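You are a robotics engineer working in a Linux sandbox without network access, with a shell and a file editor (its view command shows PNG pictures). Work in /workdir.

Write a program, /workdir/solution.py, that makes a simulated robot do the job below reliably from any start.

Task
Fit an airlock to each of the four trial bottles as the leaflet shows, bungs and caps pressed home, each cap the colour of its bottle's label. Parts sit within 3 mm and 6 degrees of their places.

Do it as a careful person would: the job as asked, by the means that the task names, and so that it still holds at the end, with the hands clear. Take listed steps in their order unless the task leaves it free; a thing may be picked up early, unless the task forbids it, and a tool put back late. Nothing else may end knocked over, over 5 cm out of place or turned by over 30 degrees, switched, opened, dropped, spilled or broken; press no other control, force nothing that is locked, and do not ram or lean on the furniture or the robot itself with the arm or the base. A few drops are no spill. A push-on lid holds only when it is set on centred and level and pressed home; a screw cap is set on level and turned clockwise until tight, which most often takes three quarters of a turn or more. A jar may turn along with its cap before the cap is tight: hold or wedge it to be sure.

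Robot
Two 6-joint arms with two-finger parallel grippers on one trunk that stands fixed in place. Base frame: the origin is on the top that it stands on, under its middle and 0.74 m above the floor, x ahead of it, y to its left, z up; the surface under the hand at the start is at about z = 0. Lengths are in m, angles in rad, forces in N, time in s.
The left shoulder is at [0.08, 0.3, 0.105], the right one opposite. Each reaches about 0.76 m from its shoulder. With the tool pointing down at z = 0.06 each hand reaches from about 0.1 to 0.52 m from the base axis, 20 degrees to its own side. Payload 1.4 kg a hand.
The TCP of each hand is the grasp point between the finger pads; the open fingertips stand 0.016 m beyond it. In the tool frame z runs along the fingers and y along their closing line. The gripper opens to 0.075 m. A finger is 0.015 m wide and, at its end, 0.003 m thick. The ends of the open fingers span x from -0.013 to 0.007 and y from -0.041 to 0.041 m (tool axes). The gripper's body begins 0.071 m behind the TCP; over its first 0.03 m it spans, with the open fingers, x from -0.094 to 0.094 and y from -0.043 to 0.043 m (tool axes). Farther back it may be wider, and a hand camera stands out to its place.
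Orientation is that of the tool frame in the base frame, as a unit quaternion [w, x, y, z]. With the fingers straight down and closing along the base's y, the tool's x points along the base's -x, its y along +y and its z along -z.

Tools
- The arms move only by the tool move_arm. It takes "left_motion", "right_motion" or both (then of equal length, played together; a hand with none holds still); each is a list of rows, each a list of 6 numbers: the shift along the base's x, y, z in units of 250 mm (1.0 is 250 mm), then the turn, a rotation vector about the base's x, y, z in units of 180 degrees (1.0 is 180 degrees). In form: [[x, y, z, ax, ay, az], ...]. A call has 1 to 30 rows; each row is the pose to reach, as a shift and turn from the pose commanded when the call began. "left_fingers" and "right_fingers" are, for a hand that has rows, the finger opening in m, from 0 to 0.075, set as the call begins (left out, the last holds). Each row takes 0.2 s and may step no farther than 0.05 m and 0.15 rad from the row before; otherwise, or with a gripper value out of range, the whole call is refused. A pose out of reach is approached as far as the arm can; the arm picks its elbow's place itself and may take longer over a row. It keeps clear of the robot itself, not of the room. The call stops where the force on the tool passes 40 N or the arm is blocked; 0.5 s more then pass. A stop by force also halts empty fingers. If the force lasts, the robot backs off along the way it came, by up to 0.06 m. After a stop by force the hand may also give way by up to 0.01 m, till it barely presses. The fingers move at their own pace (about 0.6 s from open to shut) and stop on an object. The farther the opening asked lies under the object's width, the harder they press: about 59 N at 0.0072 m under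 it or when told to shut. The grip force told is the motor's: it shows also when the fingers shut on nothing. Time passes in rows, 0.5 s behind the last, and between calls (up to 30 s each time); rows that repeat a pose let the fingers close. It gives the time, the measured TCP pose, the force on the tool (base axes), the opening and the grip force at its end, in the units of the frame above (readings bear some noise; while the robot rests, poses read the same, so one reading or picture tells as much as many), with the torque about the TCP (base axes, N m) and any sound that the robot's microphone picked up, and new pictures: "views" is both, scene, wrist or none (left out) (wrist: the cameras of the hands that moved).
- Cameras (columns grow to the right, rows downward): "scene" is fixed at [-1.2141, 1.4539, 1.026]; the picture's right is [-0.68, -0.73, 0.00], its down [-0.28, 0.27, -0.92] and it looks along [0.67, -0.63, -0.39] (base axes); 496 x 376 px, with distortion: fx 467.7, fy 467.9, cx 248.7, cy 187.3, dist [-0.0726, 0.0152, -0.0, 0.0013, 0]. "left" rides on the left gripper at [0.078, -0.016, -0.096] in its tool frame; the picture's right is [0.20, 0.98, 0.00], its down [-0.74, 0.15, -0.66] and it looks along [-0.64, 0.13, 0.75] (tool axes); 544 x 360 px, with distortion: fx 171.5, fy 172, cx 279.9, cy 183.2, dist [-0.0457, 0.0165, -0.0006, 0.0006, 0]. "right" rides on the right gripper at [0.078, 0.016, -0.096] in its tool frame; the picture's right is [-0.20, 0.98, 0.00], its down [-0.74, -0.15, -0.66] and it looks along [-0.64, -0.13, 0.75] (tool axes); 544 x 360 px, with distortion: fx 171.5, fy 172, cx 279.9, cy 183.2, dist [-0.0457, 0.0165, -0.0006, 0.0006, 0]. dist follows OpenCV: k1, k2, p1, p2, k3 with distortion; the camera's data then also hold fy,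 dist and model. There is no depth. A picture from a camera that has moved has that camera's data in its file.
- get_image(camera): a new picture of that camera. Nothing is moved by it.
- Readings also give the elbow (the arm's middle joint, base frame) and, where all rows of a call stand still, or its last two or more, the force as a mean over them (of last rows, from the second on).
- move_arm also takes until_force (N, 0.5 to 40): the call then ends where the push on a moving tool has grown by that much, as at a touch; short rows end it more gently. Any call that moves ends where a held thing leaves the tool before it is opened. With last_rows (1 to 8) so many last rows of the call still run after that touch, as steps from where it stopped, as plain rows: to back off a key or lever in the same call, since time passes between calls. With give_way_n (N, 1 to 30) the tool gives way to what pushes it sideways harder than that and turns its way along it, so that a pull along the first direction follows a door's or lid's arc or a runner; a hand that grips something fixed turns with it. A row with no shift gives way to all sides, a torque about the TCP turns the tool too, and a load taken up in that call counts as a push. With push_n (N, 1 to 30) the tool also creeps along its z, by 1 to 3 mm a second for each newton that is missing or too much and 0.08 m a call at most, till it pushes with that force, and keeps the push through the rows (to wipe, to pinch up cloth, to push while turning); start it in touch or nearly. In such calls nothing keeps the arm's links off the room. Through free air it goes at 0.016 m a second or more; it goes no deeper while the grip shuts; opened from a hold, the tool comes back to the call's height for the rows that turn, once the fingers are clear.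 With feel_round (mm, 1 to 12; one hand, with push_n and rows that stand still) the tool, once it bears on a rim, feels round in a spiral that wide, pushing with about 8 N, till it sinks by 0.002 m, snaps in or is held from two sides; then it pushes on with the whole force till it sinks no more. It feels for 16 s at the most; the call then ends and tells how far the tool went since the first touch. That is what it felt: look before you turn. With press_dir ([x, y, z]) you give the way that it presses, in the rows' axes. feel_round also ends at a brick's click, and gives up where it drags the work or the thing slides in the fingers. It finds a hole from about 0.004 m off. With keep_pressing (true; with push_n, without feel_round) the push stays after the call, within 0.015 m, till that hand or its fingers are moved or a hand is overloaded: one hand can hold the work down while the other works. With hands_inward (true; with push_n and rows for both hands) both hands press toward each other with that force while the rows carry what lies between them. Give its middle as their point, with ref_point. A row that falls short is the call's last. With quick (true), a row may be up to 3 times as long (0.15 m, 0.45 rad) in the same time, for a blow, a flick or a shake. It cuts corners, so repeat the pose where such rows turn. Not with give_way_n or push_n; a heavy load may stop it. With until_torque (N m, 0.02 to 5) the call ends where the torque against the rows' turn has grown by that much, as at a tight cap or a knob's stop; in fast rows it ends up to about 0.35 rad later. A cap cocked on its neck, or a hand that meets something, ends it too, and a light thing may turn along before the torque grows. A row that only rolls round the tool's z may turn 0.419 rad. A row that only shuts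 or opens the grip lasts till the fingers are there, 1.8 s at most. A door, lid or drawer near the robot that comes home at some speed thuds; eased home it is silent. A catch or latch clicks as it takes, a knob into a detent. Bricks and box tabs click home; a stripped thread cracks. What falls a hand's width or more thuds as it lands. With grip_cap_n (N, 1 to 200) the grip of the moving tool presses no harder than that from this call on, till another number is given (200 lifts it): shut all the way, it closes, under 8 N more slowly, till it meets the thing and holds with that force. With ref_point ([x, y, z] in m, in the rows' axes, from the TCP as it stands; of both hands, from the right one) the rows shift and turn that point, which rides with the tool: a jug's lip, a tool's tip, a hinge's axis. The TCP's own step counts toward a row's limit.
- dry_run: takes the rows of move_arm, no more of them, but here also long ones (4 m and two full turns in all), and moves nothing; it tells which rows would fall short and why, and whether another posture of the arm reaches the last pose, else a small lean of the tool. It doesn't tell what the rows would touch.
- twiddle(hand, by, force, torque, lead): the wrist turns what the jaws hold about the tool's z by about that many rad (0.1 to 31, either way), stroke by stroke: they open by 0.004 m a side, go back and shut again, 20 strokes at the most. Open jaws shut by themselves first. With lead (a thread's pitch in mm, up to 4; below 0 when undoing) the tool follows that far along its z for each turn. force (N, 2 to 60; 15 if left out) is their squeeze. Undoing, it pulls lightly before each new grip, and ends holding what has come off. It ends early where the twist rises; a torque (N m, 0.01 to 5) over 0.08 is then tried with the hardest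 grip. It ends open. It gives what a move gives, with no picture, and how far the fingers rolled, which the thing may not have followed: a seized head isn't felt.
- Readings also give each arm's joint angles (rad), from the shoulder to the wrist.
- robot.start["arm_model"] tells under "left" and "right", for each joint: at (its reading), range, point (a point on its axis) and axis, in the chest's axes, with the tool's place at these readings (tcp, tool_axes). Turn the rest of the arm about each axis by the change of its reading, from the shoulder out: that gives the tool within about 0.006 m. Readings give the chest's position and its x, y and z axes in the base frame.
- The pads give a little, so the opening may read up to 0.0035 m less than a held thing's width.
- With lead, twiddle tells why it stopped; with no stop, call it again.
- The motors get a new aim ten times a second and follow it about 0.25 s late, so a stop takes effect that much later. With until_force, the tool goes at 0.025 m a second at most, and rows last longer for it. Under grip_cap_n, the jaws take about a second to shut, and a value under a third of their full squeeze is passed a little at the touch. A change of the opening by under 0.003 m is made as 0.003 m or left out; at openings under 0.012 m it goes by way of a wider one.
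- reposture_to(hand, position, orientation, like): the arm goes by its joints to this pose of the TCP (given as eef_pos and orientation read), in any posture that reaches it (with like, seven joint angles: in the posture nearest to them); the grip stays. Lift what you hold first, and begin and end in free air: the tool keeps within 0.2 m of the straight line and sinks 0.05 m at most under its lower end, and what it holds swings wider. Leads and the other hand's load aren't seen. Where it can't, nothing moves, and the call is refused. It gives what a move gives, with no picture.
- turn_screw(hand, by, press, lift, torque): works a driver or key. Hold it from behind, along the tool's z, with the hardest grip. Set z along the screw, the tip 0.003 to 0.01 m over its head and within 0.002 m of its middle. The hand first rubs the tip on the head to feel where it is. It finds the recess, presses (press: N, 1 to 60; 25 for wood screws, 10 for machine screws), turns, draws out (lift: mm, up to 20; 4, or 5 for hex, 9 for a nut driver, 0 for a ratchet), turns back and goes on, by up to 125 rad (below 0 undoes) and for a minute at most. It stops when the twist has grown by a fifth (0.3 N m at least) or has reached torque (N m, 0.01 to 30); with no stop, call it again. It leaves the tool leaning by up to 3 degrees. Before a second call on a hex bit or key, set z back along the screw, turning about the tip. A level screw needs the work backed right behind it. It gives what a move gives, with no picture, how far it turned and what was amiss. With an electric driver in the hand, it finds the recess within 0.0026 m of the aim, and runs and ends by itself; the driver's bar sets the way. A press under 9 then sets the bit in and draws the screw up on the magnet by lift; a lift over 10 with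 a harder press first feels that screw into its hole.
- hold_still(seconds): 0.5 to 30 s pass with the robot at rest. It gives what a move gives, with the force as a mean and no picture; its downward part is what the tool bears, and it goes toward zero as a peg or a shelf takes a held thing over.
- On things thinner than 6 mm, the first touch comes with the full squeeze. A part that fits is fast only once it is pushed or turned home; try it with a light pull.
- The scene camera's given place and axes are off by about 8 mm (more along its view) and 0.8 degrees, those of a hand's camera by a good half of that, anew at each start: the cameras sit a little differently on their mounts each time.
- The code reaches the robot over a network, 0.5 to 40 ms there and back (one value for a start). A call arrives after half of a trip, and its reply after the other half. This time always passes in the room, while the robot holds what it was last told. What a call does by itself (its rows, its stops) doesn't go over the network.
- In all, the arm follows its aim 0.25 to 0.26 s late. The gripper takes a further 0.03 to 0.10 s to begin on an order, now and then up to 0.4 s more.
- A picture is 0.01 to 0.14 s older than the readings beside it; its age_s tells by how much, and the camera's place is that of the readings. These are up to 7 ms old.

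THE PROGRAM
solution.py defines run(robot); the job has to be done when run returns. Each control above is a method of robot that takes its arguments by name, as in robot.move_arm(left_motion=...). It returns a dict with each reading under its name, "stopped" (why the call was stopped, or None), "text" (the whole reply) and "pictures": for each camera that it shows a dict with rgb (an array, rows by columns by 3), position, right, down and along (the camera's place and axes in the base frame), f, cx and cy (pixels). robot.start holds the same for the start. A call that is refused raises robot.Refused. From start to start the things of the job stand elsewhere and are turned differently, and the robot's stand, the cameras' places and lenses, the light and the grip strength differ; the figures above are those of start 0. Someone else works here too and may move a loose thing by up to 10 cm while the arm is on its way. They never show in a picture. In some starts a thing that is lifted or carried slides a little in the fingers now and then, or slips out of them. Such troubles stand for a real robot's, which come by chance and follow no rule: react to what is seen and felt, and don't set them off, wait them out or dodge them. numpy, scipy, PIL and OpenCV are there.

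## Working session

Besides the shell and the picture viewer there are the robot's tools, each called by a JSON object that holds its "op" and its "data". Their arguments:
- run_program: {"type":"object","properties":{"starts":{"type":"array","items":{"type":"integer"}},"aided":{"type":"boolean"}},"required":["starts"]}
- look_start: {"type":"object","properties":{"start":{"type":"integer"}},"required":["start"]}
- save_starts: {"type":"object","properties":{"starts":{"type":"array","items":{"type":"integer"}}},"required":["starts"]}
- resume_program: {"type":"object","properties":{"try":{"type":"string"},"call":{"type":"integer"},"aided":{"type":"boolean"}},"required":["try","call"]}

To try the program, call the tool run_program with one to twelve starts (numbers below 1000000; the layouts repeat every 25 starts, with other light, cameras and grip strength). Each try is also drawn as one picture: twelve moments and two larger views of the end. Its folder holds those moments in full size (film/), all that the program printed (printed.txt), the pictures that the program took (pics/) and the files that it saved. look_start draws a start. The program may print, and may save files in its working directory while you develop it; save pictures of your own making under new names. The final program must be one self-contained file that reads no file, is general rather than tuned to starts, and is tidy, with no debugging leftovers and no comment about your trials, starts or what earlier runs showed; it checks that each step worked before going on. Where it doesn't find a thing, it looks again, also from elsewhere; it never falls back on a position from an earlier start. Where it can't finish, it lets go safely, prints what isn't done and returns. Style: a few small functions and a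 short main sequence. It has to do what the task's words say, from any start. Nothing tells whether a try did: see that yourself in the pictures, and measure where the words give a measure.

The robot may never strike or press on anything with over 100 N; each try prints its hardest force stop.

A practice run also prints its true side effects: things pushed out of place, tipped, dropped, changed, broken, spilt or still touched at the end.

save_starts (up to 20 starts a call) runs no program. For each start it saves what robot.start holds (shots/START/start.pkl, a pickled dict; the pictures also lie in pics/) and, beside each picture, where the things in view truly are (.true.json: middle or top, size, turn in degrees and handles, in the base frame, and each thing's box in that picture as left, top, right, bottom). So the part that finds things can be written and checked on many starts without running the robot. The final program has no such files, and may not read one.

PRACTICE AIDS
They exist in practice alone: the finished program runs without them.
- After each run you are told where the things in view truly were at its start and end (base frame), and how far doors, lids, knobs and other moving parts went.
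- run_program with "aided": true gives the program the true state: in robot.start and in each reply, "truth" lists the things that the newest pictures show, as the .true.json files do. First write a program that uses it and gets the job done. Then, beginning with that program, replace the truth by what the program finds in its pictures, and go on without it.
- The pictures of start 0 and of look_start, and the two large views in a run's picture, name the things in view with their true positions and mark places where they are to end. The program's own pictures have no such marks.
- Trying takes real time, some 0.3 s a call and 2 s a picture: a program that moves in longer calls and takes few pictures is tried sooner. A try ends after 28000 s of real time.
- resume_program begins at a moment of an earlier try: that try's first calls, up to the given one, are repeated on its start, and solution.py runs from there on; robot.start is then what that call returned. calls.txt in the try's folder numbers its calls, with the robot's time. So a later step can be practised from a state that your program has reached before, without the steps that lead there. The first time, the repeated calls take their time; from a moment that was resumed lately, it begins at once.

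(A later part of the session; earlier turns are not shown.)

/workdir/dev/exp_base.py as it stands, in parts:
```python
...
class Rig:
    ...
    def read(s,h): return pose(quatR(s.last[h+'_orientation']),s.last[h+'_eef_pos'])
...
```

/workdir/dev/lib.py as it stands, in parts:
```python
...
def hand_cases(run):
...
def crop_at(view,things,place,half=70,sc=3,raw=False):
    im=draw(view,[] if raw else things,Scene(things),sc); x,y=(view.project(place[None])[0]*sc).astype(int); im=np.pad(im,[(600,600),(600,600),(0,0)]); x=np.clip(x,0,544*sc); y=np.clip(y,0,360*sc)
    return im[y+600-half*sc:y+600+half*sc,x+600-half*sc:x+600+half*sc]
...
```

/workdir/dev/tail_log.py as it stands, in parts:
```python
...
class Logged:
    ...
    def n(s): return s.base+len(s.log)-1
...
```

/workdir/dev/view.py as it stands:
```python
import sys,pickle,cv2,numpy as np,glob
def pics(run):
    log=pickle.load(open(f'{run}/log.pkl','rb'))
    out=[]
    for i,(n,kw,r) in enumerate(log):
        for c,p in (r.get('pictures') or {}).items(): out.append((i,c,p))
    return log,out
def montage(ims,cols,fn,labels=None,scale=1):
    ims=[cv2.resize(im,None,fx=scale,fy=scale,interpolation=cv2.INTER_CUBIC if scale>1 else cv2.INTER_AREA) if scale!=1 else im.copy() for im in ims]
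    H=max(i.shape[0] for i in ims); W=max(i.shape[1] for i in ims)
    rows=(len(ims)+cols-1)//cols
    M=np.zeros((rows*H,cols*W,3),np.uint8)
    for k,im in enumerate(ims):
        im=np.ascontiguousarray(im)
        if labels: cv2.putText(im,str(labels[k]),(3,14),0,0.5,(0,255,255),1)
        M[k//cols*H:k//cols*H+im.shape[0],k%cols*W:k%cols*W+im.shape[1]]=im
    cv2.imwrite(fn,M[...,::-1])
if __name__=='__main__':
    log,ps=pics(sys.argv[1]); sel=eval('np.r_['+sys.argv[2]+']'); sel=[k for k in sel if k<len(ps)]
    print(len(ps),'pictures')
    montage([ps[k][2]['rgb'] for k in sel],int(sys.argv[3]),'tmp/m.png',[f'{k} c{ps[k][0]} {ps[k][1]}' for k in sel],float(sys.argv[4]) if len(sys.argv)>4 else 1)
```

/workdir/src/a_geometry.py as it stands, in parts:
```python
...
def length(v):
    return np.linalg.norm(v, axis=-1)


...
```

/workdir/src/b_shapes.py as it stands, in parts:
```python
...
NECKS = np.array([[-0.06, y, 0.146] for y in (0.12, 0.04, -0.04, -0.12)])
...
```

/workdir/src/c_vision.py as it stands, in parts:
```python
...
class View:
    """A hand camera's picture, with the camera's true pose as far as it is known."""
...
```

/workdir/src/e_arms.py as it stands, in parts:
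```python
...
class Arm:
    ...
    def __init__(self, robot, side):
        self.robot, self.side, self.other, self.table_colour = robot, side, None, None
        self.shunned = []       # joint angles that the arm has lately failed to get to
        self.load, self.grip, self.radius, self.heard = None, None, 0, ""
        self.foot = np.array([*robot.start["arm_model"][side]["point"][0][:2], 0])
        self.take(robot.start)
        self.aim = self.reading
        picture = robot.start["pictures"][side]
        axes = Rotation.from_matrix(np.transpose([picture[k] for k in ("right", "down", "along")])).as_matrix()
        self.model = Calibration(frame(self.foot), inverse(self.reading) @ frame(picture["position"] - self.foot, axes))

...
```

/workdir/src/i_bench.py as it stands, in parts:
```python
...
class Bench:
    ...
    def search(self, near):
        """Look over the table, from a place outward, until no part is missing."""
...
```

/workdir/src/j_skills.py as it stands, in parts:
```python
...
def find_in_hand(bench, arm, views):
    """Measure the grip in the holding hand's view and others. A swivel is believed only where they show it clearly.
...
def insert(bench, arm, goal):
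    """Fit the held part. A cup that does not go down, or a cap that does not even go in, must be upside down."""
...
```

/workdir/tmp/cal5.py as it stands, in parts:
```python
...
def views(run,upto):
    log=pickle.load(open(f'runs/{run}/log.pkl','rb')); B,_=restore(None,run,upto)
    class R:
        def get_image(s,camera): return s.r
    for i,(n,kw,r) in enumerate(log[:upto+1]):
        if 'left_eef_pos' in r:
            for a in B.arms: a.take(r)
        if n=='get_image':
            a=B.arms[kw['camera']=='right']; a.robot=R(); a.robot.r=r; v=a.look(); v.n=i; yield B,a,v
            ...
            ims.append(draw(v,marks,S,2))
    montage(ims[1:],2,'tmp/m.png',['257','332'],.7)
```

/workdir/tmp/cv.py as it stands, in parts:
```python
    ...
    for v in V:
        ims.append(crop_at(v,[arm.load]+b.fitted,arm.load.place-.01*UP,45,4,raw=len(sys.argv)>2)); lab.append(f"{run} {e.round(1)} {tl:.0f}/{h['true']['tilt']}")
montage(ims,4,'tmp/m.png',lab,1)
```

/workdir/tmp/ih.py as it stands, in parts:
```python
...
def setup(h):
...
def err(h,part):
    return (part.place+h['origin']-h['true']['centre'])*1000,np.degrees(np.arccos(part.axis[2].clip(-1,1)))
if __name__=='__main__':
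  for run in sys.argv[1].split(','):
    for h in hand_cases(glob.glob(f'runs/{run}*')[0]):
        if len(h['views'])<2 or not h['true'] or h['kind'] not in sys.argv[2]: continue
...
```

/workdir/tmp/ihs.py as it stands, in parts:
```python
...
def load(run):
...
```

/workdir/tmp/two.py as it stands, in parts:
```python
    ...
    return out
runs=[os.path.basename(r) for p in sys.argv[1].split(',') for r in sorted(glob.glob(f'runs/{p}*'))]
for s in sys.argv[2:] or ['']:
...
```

```bash
cd /workdir && cat src/d_parts.py
```

```text
# ---------------------------------------------------------------------------- the parts


class Kind:
    """A kind of part, with z up as it is fitted and lengths in mm.

    sections: bottom, top and their radii. grips: heights down to which the fingers reach, with the radii there.
    seat: height of its middle over the neck as it is let go. entry: how far it goes in to get there.
    squeeze and push: the forces, in N, to hold it and to bring it home.
    """

    def __init__(self, name, sections, grips, seat, entry, squeeze, push):
        sections = np.array(sections) / 1000
        self.grips, self.seat, self.entry = np.array(grips) / 1000, seat / 1000, entry / 1000
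        self.squeeze, self.push = squeeze, push
        self.name, self.shape = name, sum((cone(*s) for s in sections[1:]), cone(*sections[0]))
        rims = np.c_[sections[:, :2].ravel(), sections[:, 2:].ravel()]
        self.half_length, self.radius = rims.max(0)
        heights = np.linspace(-1, 1, int(self.half_length / 0.003) + 2) * (self.half_length - 0.002)
        radii = np.interp(heights, *rims.T)
        self.balls, self.weight_height = np.c_[np.outer(heights, UP), radii], heights @ radii / radii.sum()
        self.balls[:, 3] = np.minimum(radii, self.half_length - np.abs(heights) + 0.006)
        self.skin = np.array([[r * np.cos(t), r * np.sin(t), h] for h, r in [*rims, *zip(heights, radii)]
                              for t in np.linspace(0, 2 * np.pi, 20, endpoint=False)])
        self.outlines = np.array([self.outline_from(angle) for angle in np.radians(np.arange(5, 180, 10))])

    def outline_from(self, angle, count=48):
        """Evenly spread points and normals of the outline, for an eye that far from z toward x."""
        eye, thing = 0.25 * np.array([np.sin(angle), 0, np.cos(angle)]), Thing(self.shape, np.eye(4))
        points, _, outward = thing.contour(eye)
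        outer = ~Scene([thing]).hides(eye, eye + 2 * (points + 0.0015 * outward - eye))
        points, outward = points[outer], outward[outer]
        rays, chosen = unit(points - eye), [0]
        while len(chosen) < count:
            chosen.append(np.argmin((rays @ rays[chosen].T).max(1)))
        return points[chosen], outward[chosen]


BUNG = Kind("bung", [(-15.5, 0, 11.2, 14), (0, 15.5, 16.3, 16.3)],
            grips=[(6, 16.3), (-8, 16.3)], seat=0, entry=15.5, squeeze=20, push=25)
BODY = Kind("body", [(-46, -20, 4, 4), (-20, -15, 7, 7), (-15, -5, 7, 17), (-5, 46, 17, 17)],
            grips=[(2, 17), (18, 17), (35, 17), (-40, 4)], seat=35.3, entry=26, squeeze=30, push=10)
CUP = Kind("cup", [(-19, 19, 11, 11)],
           grips=[(12, 11), (0, 11), (-12, 11)], seat=71, entry=31, squeeze=12, push=0)
CAP = Kind("cap", [(-7.5, 7.5, 20.3, 20.3)],
           grips=[(-5, 20.3)], seat=78, entry=11, squeeze=28, push=25)
CAP_COLOURS = ("red", "yellow", "green", "blue")
ALL_PARTS = [(BUNG, "bung"), (BODY, "body"), (CUP, "cup")] * 4 + [(CAP, colour) for colour in CAP_COLOURS]


class Part(Thing):
    def __init__(self, kind, pose, colour):
        super().__init__(kind.shape, pose, colour)
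        self.kind, self.sure = kind, True


def ground_height(points, block=True, inset=0.0):
    x, y = points[..., 0], points[..., 1]
    on_mat = (np.abs(x) < MAT_HALF[0] - inset) & (np.abs(y) < MAT_HALF[1] - inset)
    on_block = (np.maximum(np.abs(x - BLOCK.place[0]), np.abs(y - BLOCK.place[1])) < BLOCK_HALF) & block
    return np.where(on_block, BLOCK_TOP, MAT_TOP * on_mat)


def resting(kind, poses):
    """The poses, raised or lowered until the part touches the ground.

    A body's stem stands in the block's holes. At the mat's edge there is leeway: a cup that fell off it lies
    up against it, and a level cap may jut out over it by half.
    """
    points, rise = carry(poses, kind.skin), poses[..., 2, 2, None]
    inset = 0.004 * (kind is CUP) * (np.abs(rise) < 0.5) - 0.006 * (kind is CAP) * (rise > 0.99)
    ground = ground_height(points, (kind is not BODY) | (rise < 0.95), inset)
    return shifted(poses, (ground - points[..., 2]).max(-1)[..., None] * UP)


def toppled(kind, poses):
    """The resting poses, tilted until the part's weight sinks no farther."""
    tilts = np.pad([[0, 0]] + [[np.cos(t), np.sin(t)] for t in np.arange(8) * np.pi / 4], [(0, 0), (3, 1)])
    for angle in [0.05] * 12 + [0.025, 0.012, 0.006]:
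        tries = resting(kind, nudged(poses[:, None], angle * tilts))
        heights = tries[..., 2, 3] + kind.weight_height * tries[..., 2, 2] + 0.001 * angle * length(tilts)
        poses = tries[np.arange(len(poses)), heights.argmin(1)]
    return poses


def view_weights(views, place, scene):
    """How much each view can tell about a place; the six best count."""
    weights = np.array([view.sees(place[None], scene)[0] * ramp(length(view.eye - place), 0.6, 0.15) ** 2
                        for view in views])
    return weights * (weights >= np.sort(weights)[-6:][0])


def borders(kind, poses, view, fringe):
    """Pixels just inside and just outside the outline of each pose, and which of them the view shows."""
    places, axes = poses[:, :3, 3], poses[:, :3, 2]
    to_eye = unit(view.eye - places)
    side = unit(np.cross(axes, to_eye))
    facing = frame(places, np.stack([np.cross(side, axes), side, axes], -1))
    outlines = kind.outlines[(np.degrees(np.arccos(0.999 * dot(axes, to_eye))) // 10).astype(int)]
    points, outward = carry(facing, outlines[:, 0]), outlines[:, 1] @ facing[:, :3, :3].swapaxes(1, 2)
    inside, outside = view.project(points - fringe * outward), view.project(points + fringe * outward)
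    return inside, outside, view.shows(inside) & view.shows(outside) & (points[..., 2] > ground_height(points) - 0.003)


def match(part, poses, views, weights, fringe=0.002):
    """How well the part's colour ends within the fringe of each pose's outline: 1 at best, 0 for nothing."""
    score, seen = np.zeros(len(poses)), 0.15
    for view, weight in zip(views, weights):
        if weight > 0:
            inside, outside, shown = borders(part.kind, poses, view, fringe)
            contrast = pick_pixels(view.likeness(part.colour), inside) - pick_pixels(view.likeness(part.colour), outside)
            score = score + weight * (np.tanh(2.5 * contrast) * shown).mean(1)
            seen = seen + weight * shown.mean(1)
    return score / seen


def edge_match(part, poses, views):
    """How much of each pose's outline runs along edges, whatever lies behind the part."""
    score = 0
    for view in views:
        inside, outside, shown = borders(part.kind, poses, view, 0.0012)
        middle, along = (inside + outside) / 2, (outside - inside) @ [[0, 0.5], [-0.5, 0]]
        across, lengthwise = (length(pick_pixels(view.image, a) - pick_pixels(view.image, b))
                              for a, b in ((inside, outside), (middle - along, middle + along)))
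        clarity = np.tanh((across - lengthwise) / (15 + lengthwise))
        clarity *= 0.5 + 0.5 * pick_pixels(view.likeness(part.colour), inside)
        score = score + np.where(shown, clarity, 0.25).mean(1) / len(views)
    return score


def overlap(kind, poses, scene):
    """From 0 to 1: how far the core of a part at each pose runs into other things."""
    core = kind.balls[kind.balls[:, 3] > 0.01, :3]
    return ramp(scene.gaps(carry(poses, core)).min(-1), 0.004, -0.002)


def refine(part, poses, views, scene, tether=0):
    """Give the part the free resting pose, from about these groups of poses, that fits the views best.

    The tether is what each metre from its present place costs. Returns the score.
    """
    weights = view_weights(views, part.place, scene)
    for count, fringe in zip((12, 8, 5, 4, 3, 2, 1), (0.007, 0.005, 0.004, 0.003, 0.002, 0.002, 0.0015)):
        poses = resting(part.kind, poses)
        scores = match(part, poses.reshape(-1, 4, 4), views, weights, fringe).reshape(poses.shape[:2])
        scores -= overlap(part.kind, poses, scene) + tether * length(poses[..., :3, 3] - part.place)
        order = np.argsort(-scores.max(1))[:count]
        leaders = toppled(part.kind, poses[order, scores.argmax(1)[order]])
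        slides = RANDOM.normal(0, fringe, (len(leaders), 40, 6)) * [0.5, 0.5, 0, 0, 0, 20]
        poses = nudged(leaders[:, None], slides * (np.arange(40) > 0)[:, None])
    part.pose = poses[0, 0]
    return scores.max()


def rough_poses(kind, near):
    """Groups of poses about a place, one group for each way that a part may lie or stand."""
    lying = [[np.cos(t), np.sin(t), rise] for t in np.arange(16) * np.pi / 8 for rise in (0, 0.6)]
    axes = [UP] if kind is CAP else [UP, -UP] + lying
    span = np.linspace(-1, 1, 7) * (0.7 * kind.half_length + 0.005)
    return frame_along(near + np.array([[x, y, 0] for x in span for y in span]), np.array(axes)[:, None])


def colour_votes(colour, grid, views):
    """How much more the views show of the colour at each grid point than round about."""
    votes, seen = 0, 0.15
    for view in views:
        pixels = view.project(grid)
        weight = view.shows(pixels) * ramp(length(grid - view.eye), 0.6, 0.15) ** 2
        votes, seen = votes + weight * pick_pixels(view.likeness(colour), pixels), seen + weight
    return cv2.GaussianBlur(votes / seen, (0, 0), 1) - cv2.GaussianBlur(votes / seen, (0, 0), 5)


def likely_places(kind, colour, views, scene):
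    """Free places on the table where the colour stands out, the likeliest first."""
    grid = np.moveaxis(np.mgrid[-0.36:0.35:0.006, -0.62:0.54:0.006, 0:1], 0, -1)[:, :, 0]
    grid[..., 2] = ground_height(grid) + 0.014
    votes = np.max([colour_votes(colour, grid + rise * UP, views) for rise in [0] + [0.04] * (kind is BODY)], 0)
    votes *= scene.gaps(grid) > 0.004
    peaks = (votes == cv2.dilate(votes, np.ones((7, 7)))) & (votes > 0.08)
    return grid[peaks][np.argsort(-votes[peaks])]


def find_parts(wanted, views, known, least_score):
    """As many of the wanted parts (kind, colour) as the views show besides the known things."""
    scene, guesses, found = Scene(known), [], []
    for kind, colour in dict.fromkeys(wanted):
        tries = 3 * wanted.count((kind, colour)) + (10 if kind in (BODY, CUP) else 2)
        for place in likely_places(kind, colour, views, scene)[:tries]:
            part = Part(kind, frame(place), colour)
            guesses.append((refine(part, rough_poses(kind, place), views, scene), part))
    for score, part in sorted(guesses, key=lambda guess: -guess[0]):
        short = sum(other.colour == part.colour for other in found) < wanted.count((part.kind, part.colour))
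        if score > least_score and short and overlap(part.kind, part.pose, Scene(known + found)) < 0.3:
            found.append(part)
    return found


def snap_to_edges(part, view, others):
    """Slide a resting part onto its edges in a view."""
    start, trust = part.pose, np.diag(np.array([0.003, 0.003, 0.0002, 0.01, 0.01, 0.1]) ** -2)
    for reach in (4, 3, 2, 2):
        weight, pull = softened(*edge_evidence(view, [part], Scene(others + [part]), reach, part.place), PLAY / 2)
        part.pose = nudged(part.pose, np.linalg.solve(weight + trust, pull + trust @ step_between(part.pose, start)))


def turn_closed_end_up(part, views, scene):
    """Let a cup's z point to its closed end: the open one darkens toward the eye. Returns how clear that is."""
    disc = np.array([[x, y, 0] for x in range(-5, 6) for y in range(-5, 6) if x * x + y * y < 27]) / 1000
    evidence = 0.05 * part.axis[2]
    for view, end in itertools.product(views, (1, -1)):
        middle, spots = part.place + end * part.kind.half_length * part.axis, disc @ part.pose[:3, :3].T
        shade = pick_pixels(view.image, view.project(middle + spots))[0].mean(1) + 10
        near = spots @ (view.eye - middle) >= 0
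        weight = ramp(end * unit(view.eye - middle) @ part.axis, 0.25, 0.6) * view_weights([view], middle, scene)[0]
        darkening = np.percentile(shade[~near], 90) / np.percentile(shade[near], 10)
        evidence += end * weight * np.clip((1.16 - darkening) / 0.1, -1.5, 1)
    part.pose = frame_along(part.place, part.axis * (1 if evidence >= 0 else -1))
    return abs(evidence)


def read_labels(views, scene):
    """The colours of the bottles' labels, in the order of NECKS."""
    around = np.array([[0.036 * np.cos(t), 0.036 * np.sin(t), -depth]
                       for t in np.arange(0, 2 * np.pi, 0.15) for depth in np.arange(0.05, 0.12, 0.004)])
    shares = np.zeros((len(NECKS), len(CAP_COLOURS)))
    for (i, neck), view in itertools.product(enumerate(NECKS), views):
        seen = view.sees(neck + around, scene) & (dot(unit(view.eye - neck - around), around * [1, 1, 0]) > 0.018)
        shares[i] += [pick_pixels(view.likeness(c), view.project(neck + around))[0] @ seen for c in CAP_COLOURS]
    shares = (shares + 1) / (shares + 1).sum(0)
    order = max(itertools.permutations(range(len(NECKS))), key=lambda order: shares[range(len(NECKS)), order].sum())
    return [CAP_COLOURS[i] for i in order], shares[range(len(NECKS)), order].min()
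```

```bash
cd /workdir && cat src/b_shapes.py | sed -n 30,125p
```

```text
    def face(i):
        return unit(spoke(i) * (top - bottom) + UP * (bottom_radius - top_radius))

    edges = []
    for i in range(sides):
        low, high = bottom_radius * spoke(i) + bottom * UP, top_radius * spoke(i) + top * UP
        around = np.cross(UP, spoke(i))
        edges += [[low, around, face(i), -UP], [high, around, face(i), UP]]
        edges += [[low + t * unit(high - low), unit(high - low), face(i - 0.5), face(i + 0.5)]
                  for t in np.arange(0.001, length(high - low), 0.0025 if top_radius > 0.005 else 0.001)]
    radius = (bottom_radius + top_radius) / 2
    return Shape([0, 0, (bottom + top) / 2, radius, radius, (top - bottom) / 2, 1], edges)


class Thing:
    """A shape at a pose, with the name of the colour that it shows."""

    def __init__(self, shape, pose, colour=None):
        self.shape, self.pose, self.colour = shape, pose, colour

    @property
    def place(self):
        return self.pose[:3, 3]

    @property
    def axis(self):
        return self.pose[:3, 2]

    def contour(self, eye):
        """Where its surface turns away from the eye: points, their directions and outward normals."""
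        edges = self.shape.edges @ self.pose[:3, :3].T
        sight = edges[:, 0] + self.place - eye
        on = (dot(edges[:, 2], sight) > 0) != (dot(edges[:, 3], sight) > 0)
        edges, outward = edges[on], unit(np.cross(edges[on, 1], sight[on]))
        return eye + sight[on], edges[:, 1], outward * np.sign(dot(outward, edges[:, 2] + edges[:, 3]))[:, None]


class Scene:
    """The solids of some things, for distances and lines of sight."""

    def __init__(self, things):
        self.inward = inverse(np.concatenate([t.pose @ frame(t.shape.solids[:, :3]) for t in things]))
        solids = np.concatenate([t.shape.solids for t in things])
        self.half, self.round = solids[:, 3:6], solids[:, 6] > 0

    def gaps(self, centres, radii=0.0):
        """Each ball's distance from the nearest solid: negative for an overlap, 0.03 at the most."""
        flat, radii = centres.reshape(-1, 3), np.broadcast_to(radii, centres.shape[:-1]).ravel()
        nearest = radii + 0.03
        for inward, half, is_round in zip(self.inward, self.half, self.round):
            local = np.abs(inward[:3, :3] @ flat.T + inward[:3, 3:])
            near = np.nonzero((local - half[:, None]).max(0) < nearest)[0]
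            beyond = local[:, near].T - half
            if is_round:
                beyond = np.c_[np.hypot(*local[:2, near]) - half[0], beyond[:, 2]]
            gap = length(np.maximum(beyond, 0)) + np.minimum(beyond.max(1), 0)
            nearest[near] = np.minimum(nearest[near], gap)
        return (nearest - radii).reshape(centres.shape[:-1])

    def hides(self, eye, points):
        """Which points lie behind a solid, seen from the eye."""
        start = carry(self.inward, eye[None])
        way, half = carry(self.inward, points) - start + 1e-9, self.half[:, None] - 0.0012
        first, last = (-start - np.sign(way) * half) / way, (-start + np.sign(way) * half) / way
        square = dot(way[..., :2], way[..., :2])
        middle = -dot(start[..., :2], way[..., :2]) / square
        chord = middle ** 2 - (dot(start[..., :2], start[..., :2]) - half[..., 0] ** 2) / square
        chord = np.sign(chord) * np.sqrt(np.abs(chord))
        first[self.round, :, :2] = (middle - chord)[self.round, :, None]
        last[self.round, :, :2] = (middle + chord)[self.round, :, None]
        return (np.maximum(first.max(-1), 0) < np.minimum(last.min(-1), 1)).any(0)


# ---------------------------------------------------------------------------- the workplace
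# Places are in the board's frame: from the middle of the mat, on the table, x away from the robot.

MAT_HALF, MAT_TOP = np.array([0.16, 0.38]), 0.009
BLOCK_HALF, BLOCK_TOP = 0.049, 0.036
LEAFLET_HALF = 0.209
NECKS = np.array([[-0.06, y, 0.146] for y in (0.12, 0.04, -0.04, -0.12)])

MAT = Thing(box(*MAT_HALF, 0, MAT_TOP), np.eye(4), "not wood")
RACK = Thing(box(0.046, 0.175, MAT_TOP, 0.021) + box(0.028, 0.175, 0.114, 0.122), frame([-0.06, 0, 0]), "wood")
BLOCK = Thing(box(BLOCK_HALF, BLOCK_HALF, MAT_TOP, BLOCK_TOP), frame([0.075, 0.26, 0]), "wood")
BOTTLE_NECKS = [Thing(cone(-0.021, 0, 0.018), frame(neck), "not wood") for neck in NECKS]
LANDMARKS = [MAT, RACK, BLOCK, *BOTTLE_NECKS]
TABLE = Thing(box(1, 1, -0.2, 0), np.eye(4))
WALLS = Thing(box(0.2, 1, 0, 1, x=0.57) + box(1, 0.2, 0, 1, y=-0.85), np.eye(4))
FURNITURE = LANDMARKS + [
    TABLE,
    WALLS,
    *(Thing(cone(-0.125, -0.04, 0.034), frame(neck)) for neck in NECKS),                    # bottles
    *(Thing(cone(0.02, 0.127, 0.007), frame([-0.06, y, 0])) for y in (-0.165, 0.165)),      # the rack's posts
]
LEAFLET = Thing(box(0.07, LEAFLET_HALF + 0.002, 0, 0.305, x=0.07), frame([0.178, 0, 0], turn([0, 0.53, 0])))
```

```bash
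cd /workdir && cat > tmp/cup29.py <<'E'
import sys,re; sys.path.insert(0,'dev')
from lib import *
exec(open('dev/tail_log.py').read())
np.set_printoptions(precision=0)
rows=[]
for r in sorted(glob.glob(f'runs/{sys.argv[1]}*')):
    log=pickle.load(open(r+'/log.pkl','rb')); I=pickle.load(open(r+'/inside.pkl','rb'))
    for h in I:
        o=h['origin']; neck=min(NECKS,key=lambda n:length(n[:2]-h['goal'][:2,3])); seq=[]
        for i in range(h['n']-8,len(log)):
            T=[t for t in log[i][2].get('truth',[]) or [] if t['name'].endswith('cup') and length(np.array(t['centre'][:2])-o[:2]-neck[:2])<.008 and t['centre'][2]>.19]
            if T: seq.append((i,tuple(int(round(x)) for x in (np.array(T[0]['centre'])-o-neck*[1,1,0])*1000),T[0]['tilt']))
        held=[s for s in seq if s[0]<=h['n']][-1:]; down=[s for s in seq if s[1][2]<199]
        ch=[s for k,s in enumerate(down) if k==0 or s[1:]!=down[k-1][1:]]
        y=h['tool'][:3,1]; pitch=np.degrees(np.arccos(-h['tool'][2,2]))
        print(r[-3:],h['n'],h['side'][0],'pitch %3.0f'%pitch,'yaw %4.0f'%np.degrees(np.arctan2(h['tool'][1,2],h['tool'][0,2])),'w %.1f'%(h['opening']*1000),*[f'{s[1]}/{s[2]}' for s in held],'->',*[f'{s[0]}:{s[1][:2]}' for s in ch])
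E
python3 tmp/cup29.py 029 | cut -c1-150
```

```text
101 301 r pitch  31 yaw   44 w 19.5 (-2, 0, 223)/4 -> 302:(1, 2) 447:(0, 2) 448:(0, 3) 449:(0, 2) 451:(0, 3) 452:(0, 2) 486:(0, 3) 538:(0, 2)
101 356 r pitch  55 yaw  101 w 20.5 (-2, 0, 216)/1 -> 357:(-3, 1) 474:(-4, 1) 475:(-4, 0) 476:(-3, 1) 484:(-3, 1) 485:(-2, 1)
101 389 r pitch  59 yaw    8 w 20.5 (-1, 1, 218)/1 -> 390:(-1, 0) 510:(0, 0) 511:(-1, 0) 514:(0, 0)
101 425 r pitch  55 yaw   69 w 20.8 (-1, 0, 219)/1 -> 426:(-1, -1) 537:(0, -2) 538:(1, -2) 539:(0, -2) 540:(-1, -1) 541:(0, -1)
102 329 r pitch  45 yaw   -1 w 20.8 (-1, 1, 219)/2 -> 330:(-1, 2) 449:(-1, 1) 452:(-1, 1) 453:(-1, 1) 507:(-1, 2)
102 363 r pitch  45 yaw    8 w 20.8 (-1, 0, 218)/0 -> 364:(-1, -1)
102 391 r pitch  45 yaw   20 w 20.3 (-2, 0, 218)/1 -> 392:(-1, 1) 504:(-1, 2) 505:(-1, 2) 506:(-1, 2) 507:(-1, 2) 509:(-1, 2)
102 425 r pitch  76 yaw   30 w 20.8 (0, 2, 219)/1 -> 426:(-1, 2) 532:(-1, 2) 533:(-1, 1) 534:(-1, 2)
103 301 r pitch  45 yaw   80 w 20.6 (0, -1, 218)/0 -> 302:(-1, -1) 421:(0, -1) 422:(0, 1) 423:(-1, 0) 424:(-1, -1) 426:(-1, 0)
103 332 r pitch  45 yaw   90 w 20.4 (-2, 0, 218)/0 -> 333:(-1, 0) 334:(-2, 1) 448:(-3, 0) 449:(-2, 1) 450:(-2, 1)
103 366 r pitch  45 yaw   32 w 20.6 (-2, 0, 219)/2 -> 367:(-2, 0) 368:(-2, 0) 474:(-1, 0) 475:(-1, 1) 476:(-2, 0)
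103 397 r pitch  70 yaw   20 w 20.6 (-1, -1, 217)/1 -> 398:(-1, 0) 502:(0, 0) 503:(-1, 0) 504:(-1, -1) 505:(-1, -1) 506:(-1, -1) 507:(-1, 0)
104 287 r pitch  45 yaw   59 w 20.8 (-1, 0, 220)/2 -> 288:(-3, 1) 415:(-2, 1) 416:(-1, 2) 417:(-2, 2) 421:(-3, 1)
104 316 r pitch  45 yaw   77 w 20.8 (-1, 0, 219)/2 -> 317:(1, 0) 449:(1, 0) 450:(1, 0) 451:(1, 1) 452:(1, 0)
104 346 r pitch  45 yaw   11 w 20.8 (-1, 0, 218)/0 -> 347:(-1, 0) 474:(-1, 1) 475:(-1, 0)
104 393 r pitch  69 yaw   -0 w 20.8 (-1, 1, 219)/1 -> 394:(-1, 1) 498:(-1, 2) 499:(-1, 2) 500:(-1, 1) 501:(-2, 1) 503:(-1, 1)
106 319 r pitch  46 yaw   91 w 20.8 (-1, 0, 219)/1 -> 320:(-1, 0) 435:(-1, 1) 440:(-1, 0) 451:(0, 0) 474:(-1, 0)
106 353 r pitch  45 yaw   99 w 20.8 (-1, 2, 220)/1 -> 354:(-1, 0) 355:(-2, 0) 356:(-1, 0) 435:(-2, 0) 439:(-1, 0) 451:(-2, 0) 500:(-2, 0) 501:(-2, 0) 
106 388 r pitch  45 yaw   31 w 21.0 (-2, 0, 218)/0 -> 389:(-2, 2) 391:(-1, 0) 392:(-2, 2) 530:(-3, 1) 531:(-2, 3) 535:(-1, 3) 537:(0, 4) 539:(0, 3)
106 449 l pitch  47 yaw  -50 w 20.6 (-2, 1, 222)/6 -> 450:(-2, 1) 451:(-1, 1) 452:(-2, 0) 578:(-1, -1) 579:(-2, -1) 581:(-2, 0) 582:(-2, -1)
107 376 r pitch  45 yaw   80 w 20.5 (0, 0, 217)/0 -> 377:(0, -1) 514:(0, -2) 515:(1, -1) 516:(0, -2) 518:(0, -2) 519:(0, -2)
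107 406 r pitch  45 yaw   21 w 20.8 (-1, 0, 221)/1 -> 407:(0, 1) 542:(-1, 1) 543:(-1, 1) 544:(-1, 2)
107 436 r pitch  46 yaw   29 w 21.1 (1, 1, 218)/2 -> 437:(1, 1) 568:(2, 2) 569:(2, 2) 571:(2, 2) 573:(1, 1) 605:(2, 1)
107 480 r pitch  80 yaw   30 w 19.5 (-2, 0, 218)/179 ->
111 345 r pitch  44 yaw   15 w 20.6 (-1, -1, 218)/1 -> 346:(0, 0) 348:(0, -1) 349:(0, 0)
111 371 r pitch  45 yaw   87 w 20.7 (0, -1, 218)/1 -> 372:(1, -1) 495:(0, 0) 497:(0, -1) 511:(1, -1)
111 407 r pitch  69 yaw   29 w 20.6 (-1, 0, 218)/1 -> 408:(-1, 1) 410:(0, 1) 496:(0, 2) 538:(0, 1)
111 443 r pitch  69 yaw   40 w 20.7 (-2, 0, 217)/1 -> 444:(-2, 0) 560:(-3, 0) 561:(-3, 0)
113 349 r pitch  45 yaw   79 w 20.9 (0, -1, 217)/1 -> 350:(0, -1)
113 381 r pitch  45 yaw   90 w 20.9 (-2, 0, 220)/6 -> 382:(-3, 0) 496:(-3, 0) 498:(-3, 0)
113 410 r pitch  46 yaw   30 w 20.9 (-2, -1, 216)/1 -> 411:(2, 0) 524:(1, -1) 525:(2, -1) 526:(1, -2) 527:(1, -1)
113 445 r pitch  60 yaw   31 w 20.5 (-1, 1, 215)/2 -> 446:(0, 0) 447:(-2, 1) 448:(-1, 0) 449:(-2, 2) 550:(-2, 1) 552:(-2, 1)
117 343 r pitch  44 yaw   77 w 20.6 (-1, 0, 220)/1 -> 344:(-1, 0) 345:(-2, -1) 461:(-2, -1) 462:(-2, -1)
117 378 l pitch  44 yaw  -10 w 20.6 (1, 1, 221)/1 -> 379:(2, 0) 485:(1, 0)
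117 406 r pitch  45 yaw   30 w 20.6 (-3, 0, 219)/1 -> 407:(-3, 0)
117 439 r pitch  55 yaw   72 w 21.0 (-2, 0, 218)/1 -> 440:(-2, 0) 541:(-1, -1) 543:(-2, -1) 544:(-2, -1) 546:(-2, -1)
119 300 r pitch  45 yaw   59 w 20.5 (-2, 2, 217)/1 -> 301:(0, 1) 414:(0, 1) 416:(0, 1) 417:(0, 0) 419:(0, 1)
119 331 r pitch  45 yaw    2 w 20.8 (0, 1, 217)/1 -> 332:(-1, 1) 334:(-1, -1) 335:(0, 1) 442:(-1, 1) 443:(1, 1) 444:(-2, 1) 445:(-1, 2) 451:(0, 2) 454
119 362 r pitch  46 yaw   12 w 21.1 (-2, -1, 219)/1 -> 363:(-3, 1)
119 393 r pitch  45 yaw   23 w 20.8 (-1, 0, 219)/0 -> 394:(-2, 0) 395:(-2, 1) 500:(-2, 1) 501:(-2, 1) 502:(-2, 0)
121 302 r pitch  46 yaw    8 w 20.5 (-1, -1, 218)/0 -> 303:(-1, -1) 305:(-1, -1) 306:(-1, -2) 440:(-2, -2) 441:(-1, -2) 442:(-1, -2)
121 335 l pitch  55 yaw  -20 w 20.9 (-1, 0, 219)/1 -> 336:(-1, 1) 461:(0, 1) 462:(0, 2) 463:(-1, 1) 465:(-1, 2) 466:(0, 2) 467:(-1, 1)
121 370 r pitch  79 yaw   30 w 20.7 (-1, 0, 219)/1 -> 371:(-1, 0) 492:(-1, 1) 493:(-2, -1) 494:(0, 1) 504:(1, 2) 505:(1, 2) 506:(0, 2) 508:(0, 1)
121 417 r pitch  59 yaw   29 w 20.7 (-1, 0, 216)/0 -> 418:(-2, 1) 419:(-2, 1) 420:(-2, 0) 530:(-2, 0) 531:(-2, -1) 532:(-2, -1) 533:(-2, 0) 534:(-2, -
122 340 r pitch  45 yaw   10 w 20.7 (-1, 0, 220)/0 -> 341:(1, 1) 475:(0, 1) 476:(1, 1)
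122 377 r pitch  45 yaw   24 w 20.7 (0, 0, 218)/1 -> 378:(-1, -2) 379:(-2, 0) 380:(-2, 2) 503:(-2, 2) 504:(-2, 2) 505:(-2, 2) 507:(-2, 2)
122 408 l pitch  45 yaw  -81 w 20.7 (1, 0, 220)/0 -> 409:(1, 1) 527:(1, 1) 528:(1, 0)
122 444 r pitch  79 yaw   21 w 20.7 (-2, 0, 215)/1 -> 445:(-2, 0) 569:(-1, 2) 570:(-1, 0) 571:(-2, -1) 573:(-2, -1) 574:(-2, -1) 575:(-2, -1)
```

```bash
cd /workdir; cat > tmp/bias.py <<'E'
import sys,re,glob,numpy as np
np.set_printoptions(precision=2,suppress=True,linewidth=190)
V=lambda s:np.array([float(x) for x in s.split()])
R=[];H={}
for run in sorted(glob.glob(f'runs/{sys.argv[1]}*')):
    for l in open(run+'/trace.txt'):
        m=re.search(r'plan (left|right) (\w+)',l)
        if m: side,kind=m[1],m[2] if m[2] in('cup','bung','body') else 'cap'
        m=re.search(r'hand .*err \[([^\]]*)\]',l)
        if m: he=V(m[1]); H.setdefault((kind,side),[]).append(he)
        m=re.search(r'home \[([^\]]*)\] \[([^\]]*)\] err \[([^\]]*)\].*true \[([^\]]*)\]',l)
        if m:
            neck=np.array([-60,round((V(m[4])[1]-40)/80)*80+40,0]); R.append((side=='right',*he,*V(m[1]),*(V(m[2])-neck),*(V(m[4])-neck)))
for k,v in H.items():
    v=np.array(v); v=v[np.hypot(*v[:,:2].T)<4]; print(k,len(v),v.mean(0),v.std(0))
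R=np.array(R); R=R[np.hypot(R[:,1],R[:,2])<4]
for nm,a in zip(('hand err','settle miss','aim','true'),np.split(R[R[:,0]==1,1:],4,1)): print(nm,a.mean(0),a.std(0))
A=R[R[:,0]==1]; d=A[:,10:12]+A[:,1:3]-A[:,4:6]; print('drift from hover to release',d.mean(0),d.std(0))
E
python3 tmp/bias.py 029
```

```text
('bung', 'left') 48 [0.02 0.23 0.71] [0.67 0.66 0.73]
('body', 'left') 47 [-0.4  -0.02  0.59] [0.71 1.09 0.63]
('cup', 'right') 45 [ 0.02 -0.07  0.23] [0.6  0.52 0.61]
('cap', 'right') 50 [-0.28 -0.22  0.19] [0.51 0.5  0.43]
('cap', 'left') 6 [-1.08  0.8   0.5 ] [0.33 0.5  0.41]
('body', 'right') 8 [-0.26  1.09  0.29] [0.67 1.28 0.75]
('cup', 'left') 3 [-0.33  0.    0.23] [0.39 0.43 0.31]
hand err [ 0.03 -0.08  0.21] [0.6  0.53 0.6 ]
settle miss [ 0.06  0.   -0.01] [0.34 0.54 0.9 ]
aim [ -0.61  -0.22 218.62] [0.79 0.56 1.75]
true [ -1.16   0.09 218.25] [0.8  0.76 1.49]
drift from hover to release [-1.19  0.01] [0.88 0.63]
```

```bash
cd /workdir && cat > tmp/ins.py <<'E'
import sys; sys.path.insert(0,'tmp')
from ih import *
from multiprocessing import Pool
def cases(run):
    fn=f'cache/ins_{run}.pkl'
    if not os.path.exists(fn):
        log=pickle.load(open(f'runs/{run}/log.pkl','rb')); I=pickle.load(open(f'runs/{run}/inside.pkl','rb')); Hs=hand_cases(f'runs/{run}'); out=[]
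        for h in I:
            V=[]
            for (n,kw,r),(pose,joints,tc) in zip(log[h['n']-1:h['n']+1][::-1],h['views']):
                cam=kw['camera']; v=View(r['pictures'][cam],joints,pose); v.table_colour=tc; v.cam=cam; v.rgb=r['pictures'][cam]['rgb']; V.append(v)
            h['views']=V; p=(h['tool']@h['new'])[:3,3]; h['true']=min((t for t in h['truth'] if t['name'].endswith('cup')),key=lambda t:length(np.array(t['centre'])-h['origin']-p))
            h['hover']=[x for x in Hs if x['n']<h['n']][-1]
            if h['true']['tilt']<90 and len(h['hover']['views'])==2:
                for x in (h,h['hover']): x['views']=[{**v.__dict__,'image':None} for v in x['views']]
                out.append(h)
        pickle.dump(out,open(fn,'wb'))
    H=pickle.load(open(fn,'rb'))
    for h in H:
      for x in (h,h['hover']):
        V=[]
        for d in x['views']: v=View.__new__(View); v.__dict__=d; v.image=cv2.GaussianBlur(v.rgb.astype(np.float32),(0,0),.7); V.append(v)
        x['views']=V
    return H
def one(run):
    cv2.setNumThreads(1); out=[]
    for h in cases(run):
        b,arm,V=setup(h); e0=err(h,arm.load)[0]; lib.SECOND(b,arm,V); e,tl=err(h,arm.load); out.append((run[-3:],h['n'],*e,tl,h['true']['tilt'],*e0))
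    return out
if __name__=='__main__':
    runs=[os.path.basename(r) for p in sys.argv[1].split(',') for r in sorted(glob.glob(f'runs/{p}*'))]
    lib.SECOND=lambda b,a,V:lib.find_in_hand(b,a,V)
    for s in sys.argv[2:] or ['']:
        exec(s,lib.__dict__); R=sum(Pool(2).map(one,runs),[]); R=[r for r in R if r[:2]!=('106',449)]; A=np.array([r[2:] for r in R])
        print(s[:60].replace('\n',';'),len(A),'mean',A[:,:3].mean(0),'sd',A[:,:3].std(0),'| model',A[:,5:].mean(0),A[:,5:].std(0),*[f'{r[0]}/{r[1]}:{np.hypot(r[2],r[3]):.1f}' for r in R if np.hypot(r[2],r[3])>1.7])
E
time python3 tmp/ins.py 029 '' 'SECOND=lambda b,a,V:fit_grip(b,a,V[:1],SLIDE/30)' 'SECOND=lambda b,a,V:fit_grip(b,a,V,SLIDE/30)'
cat > tmp/iv.py <<'E'
import sys; sys.path.insert(0,'tmp')
from ins import *
ims=[];lab=[]
for a in sys.argv[1].split(','):
    run,n=a.split('/'); h=[h for h in cases(run.replace('_','_start')) if h['n']==int(n)][0]
    b,arm,V=setup(h); find_in_hand(b,arm,V); e,tl=err(h,arm.load)
    for v in V:
        ims.append(crop_at(v,[arm.load]+b.fitted,arm.load.place,45,4,raw=len(sys.argv)>2)); lab.append(f"{run} {e.round(1)} {tl:.0f}/{h['true']['tilt']}")
montage(ims,4,'tmp/m.png',lab,1)
E
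python3 tmp/iv.py 029_117/406,029_119/362,029_113/410,029_101/356,029_104/287,029_122/444
```

```text
 46 mean [ 0.22 -0.16 -0.48] sd [1.05 0.76 2.04] | model [ 0.52 -0.29  0.35] [0.93 0.77 0.66] 104/287:2.0 113/445:3.9 117/406:2.8 119/300:1.9 119/331:2.6 121/335:2.3 121/417:2.0 122/340:1.8 122/444:1.9
SECOND=lambda b,a,V:fit_grip(b,a,V[:1],SLIDE/30) 46 mean [ 0.34 -0.01  0.23] sd [0.88 0.92 0.78] | model [ 0.52 -0.29  0.35] [0.93 0.77 0.66] 101/425:1.8 103/332:2.1 103/397:2.1 107/436:1.8 111/371:1.7 113/381:2.1 113/410:3.2 113/445:3.7 122/444:1.9
SECOND=lambda b,a,V:fit_grip(b,a,V,SLIDE/30) 46 mean [ 0.34 -0.02  0.23] sd [0.88 0.89 0.77] | model [ 0.52 -0.29  0.35] [0.93 0.77 0.66] 103/332:2.1 103/397:2.1 107/436:1.8 113/381:2.1 113/410:3.2 113/445:3.7 122/444:1.9
real	0m29.346s
user	0m54.846s
sys	0m1.910s
```

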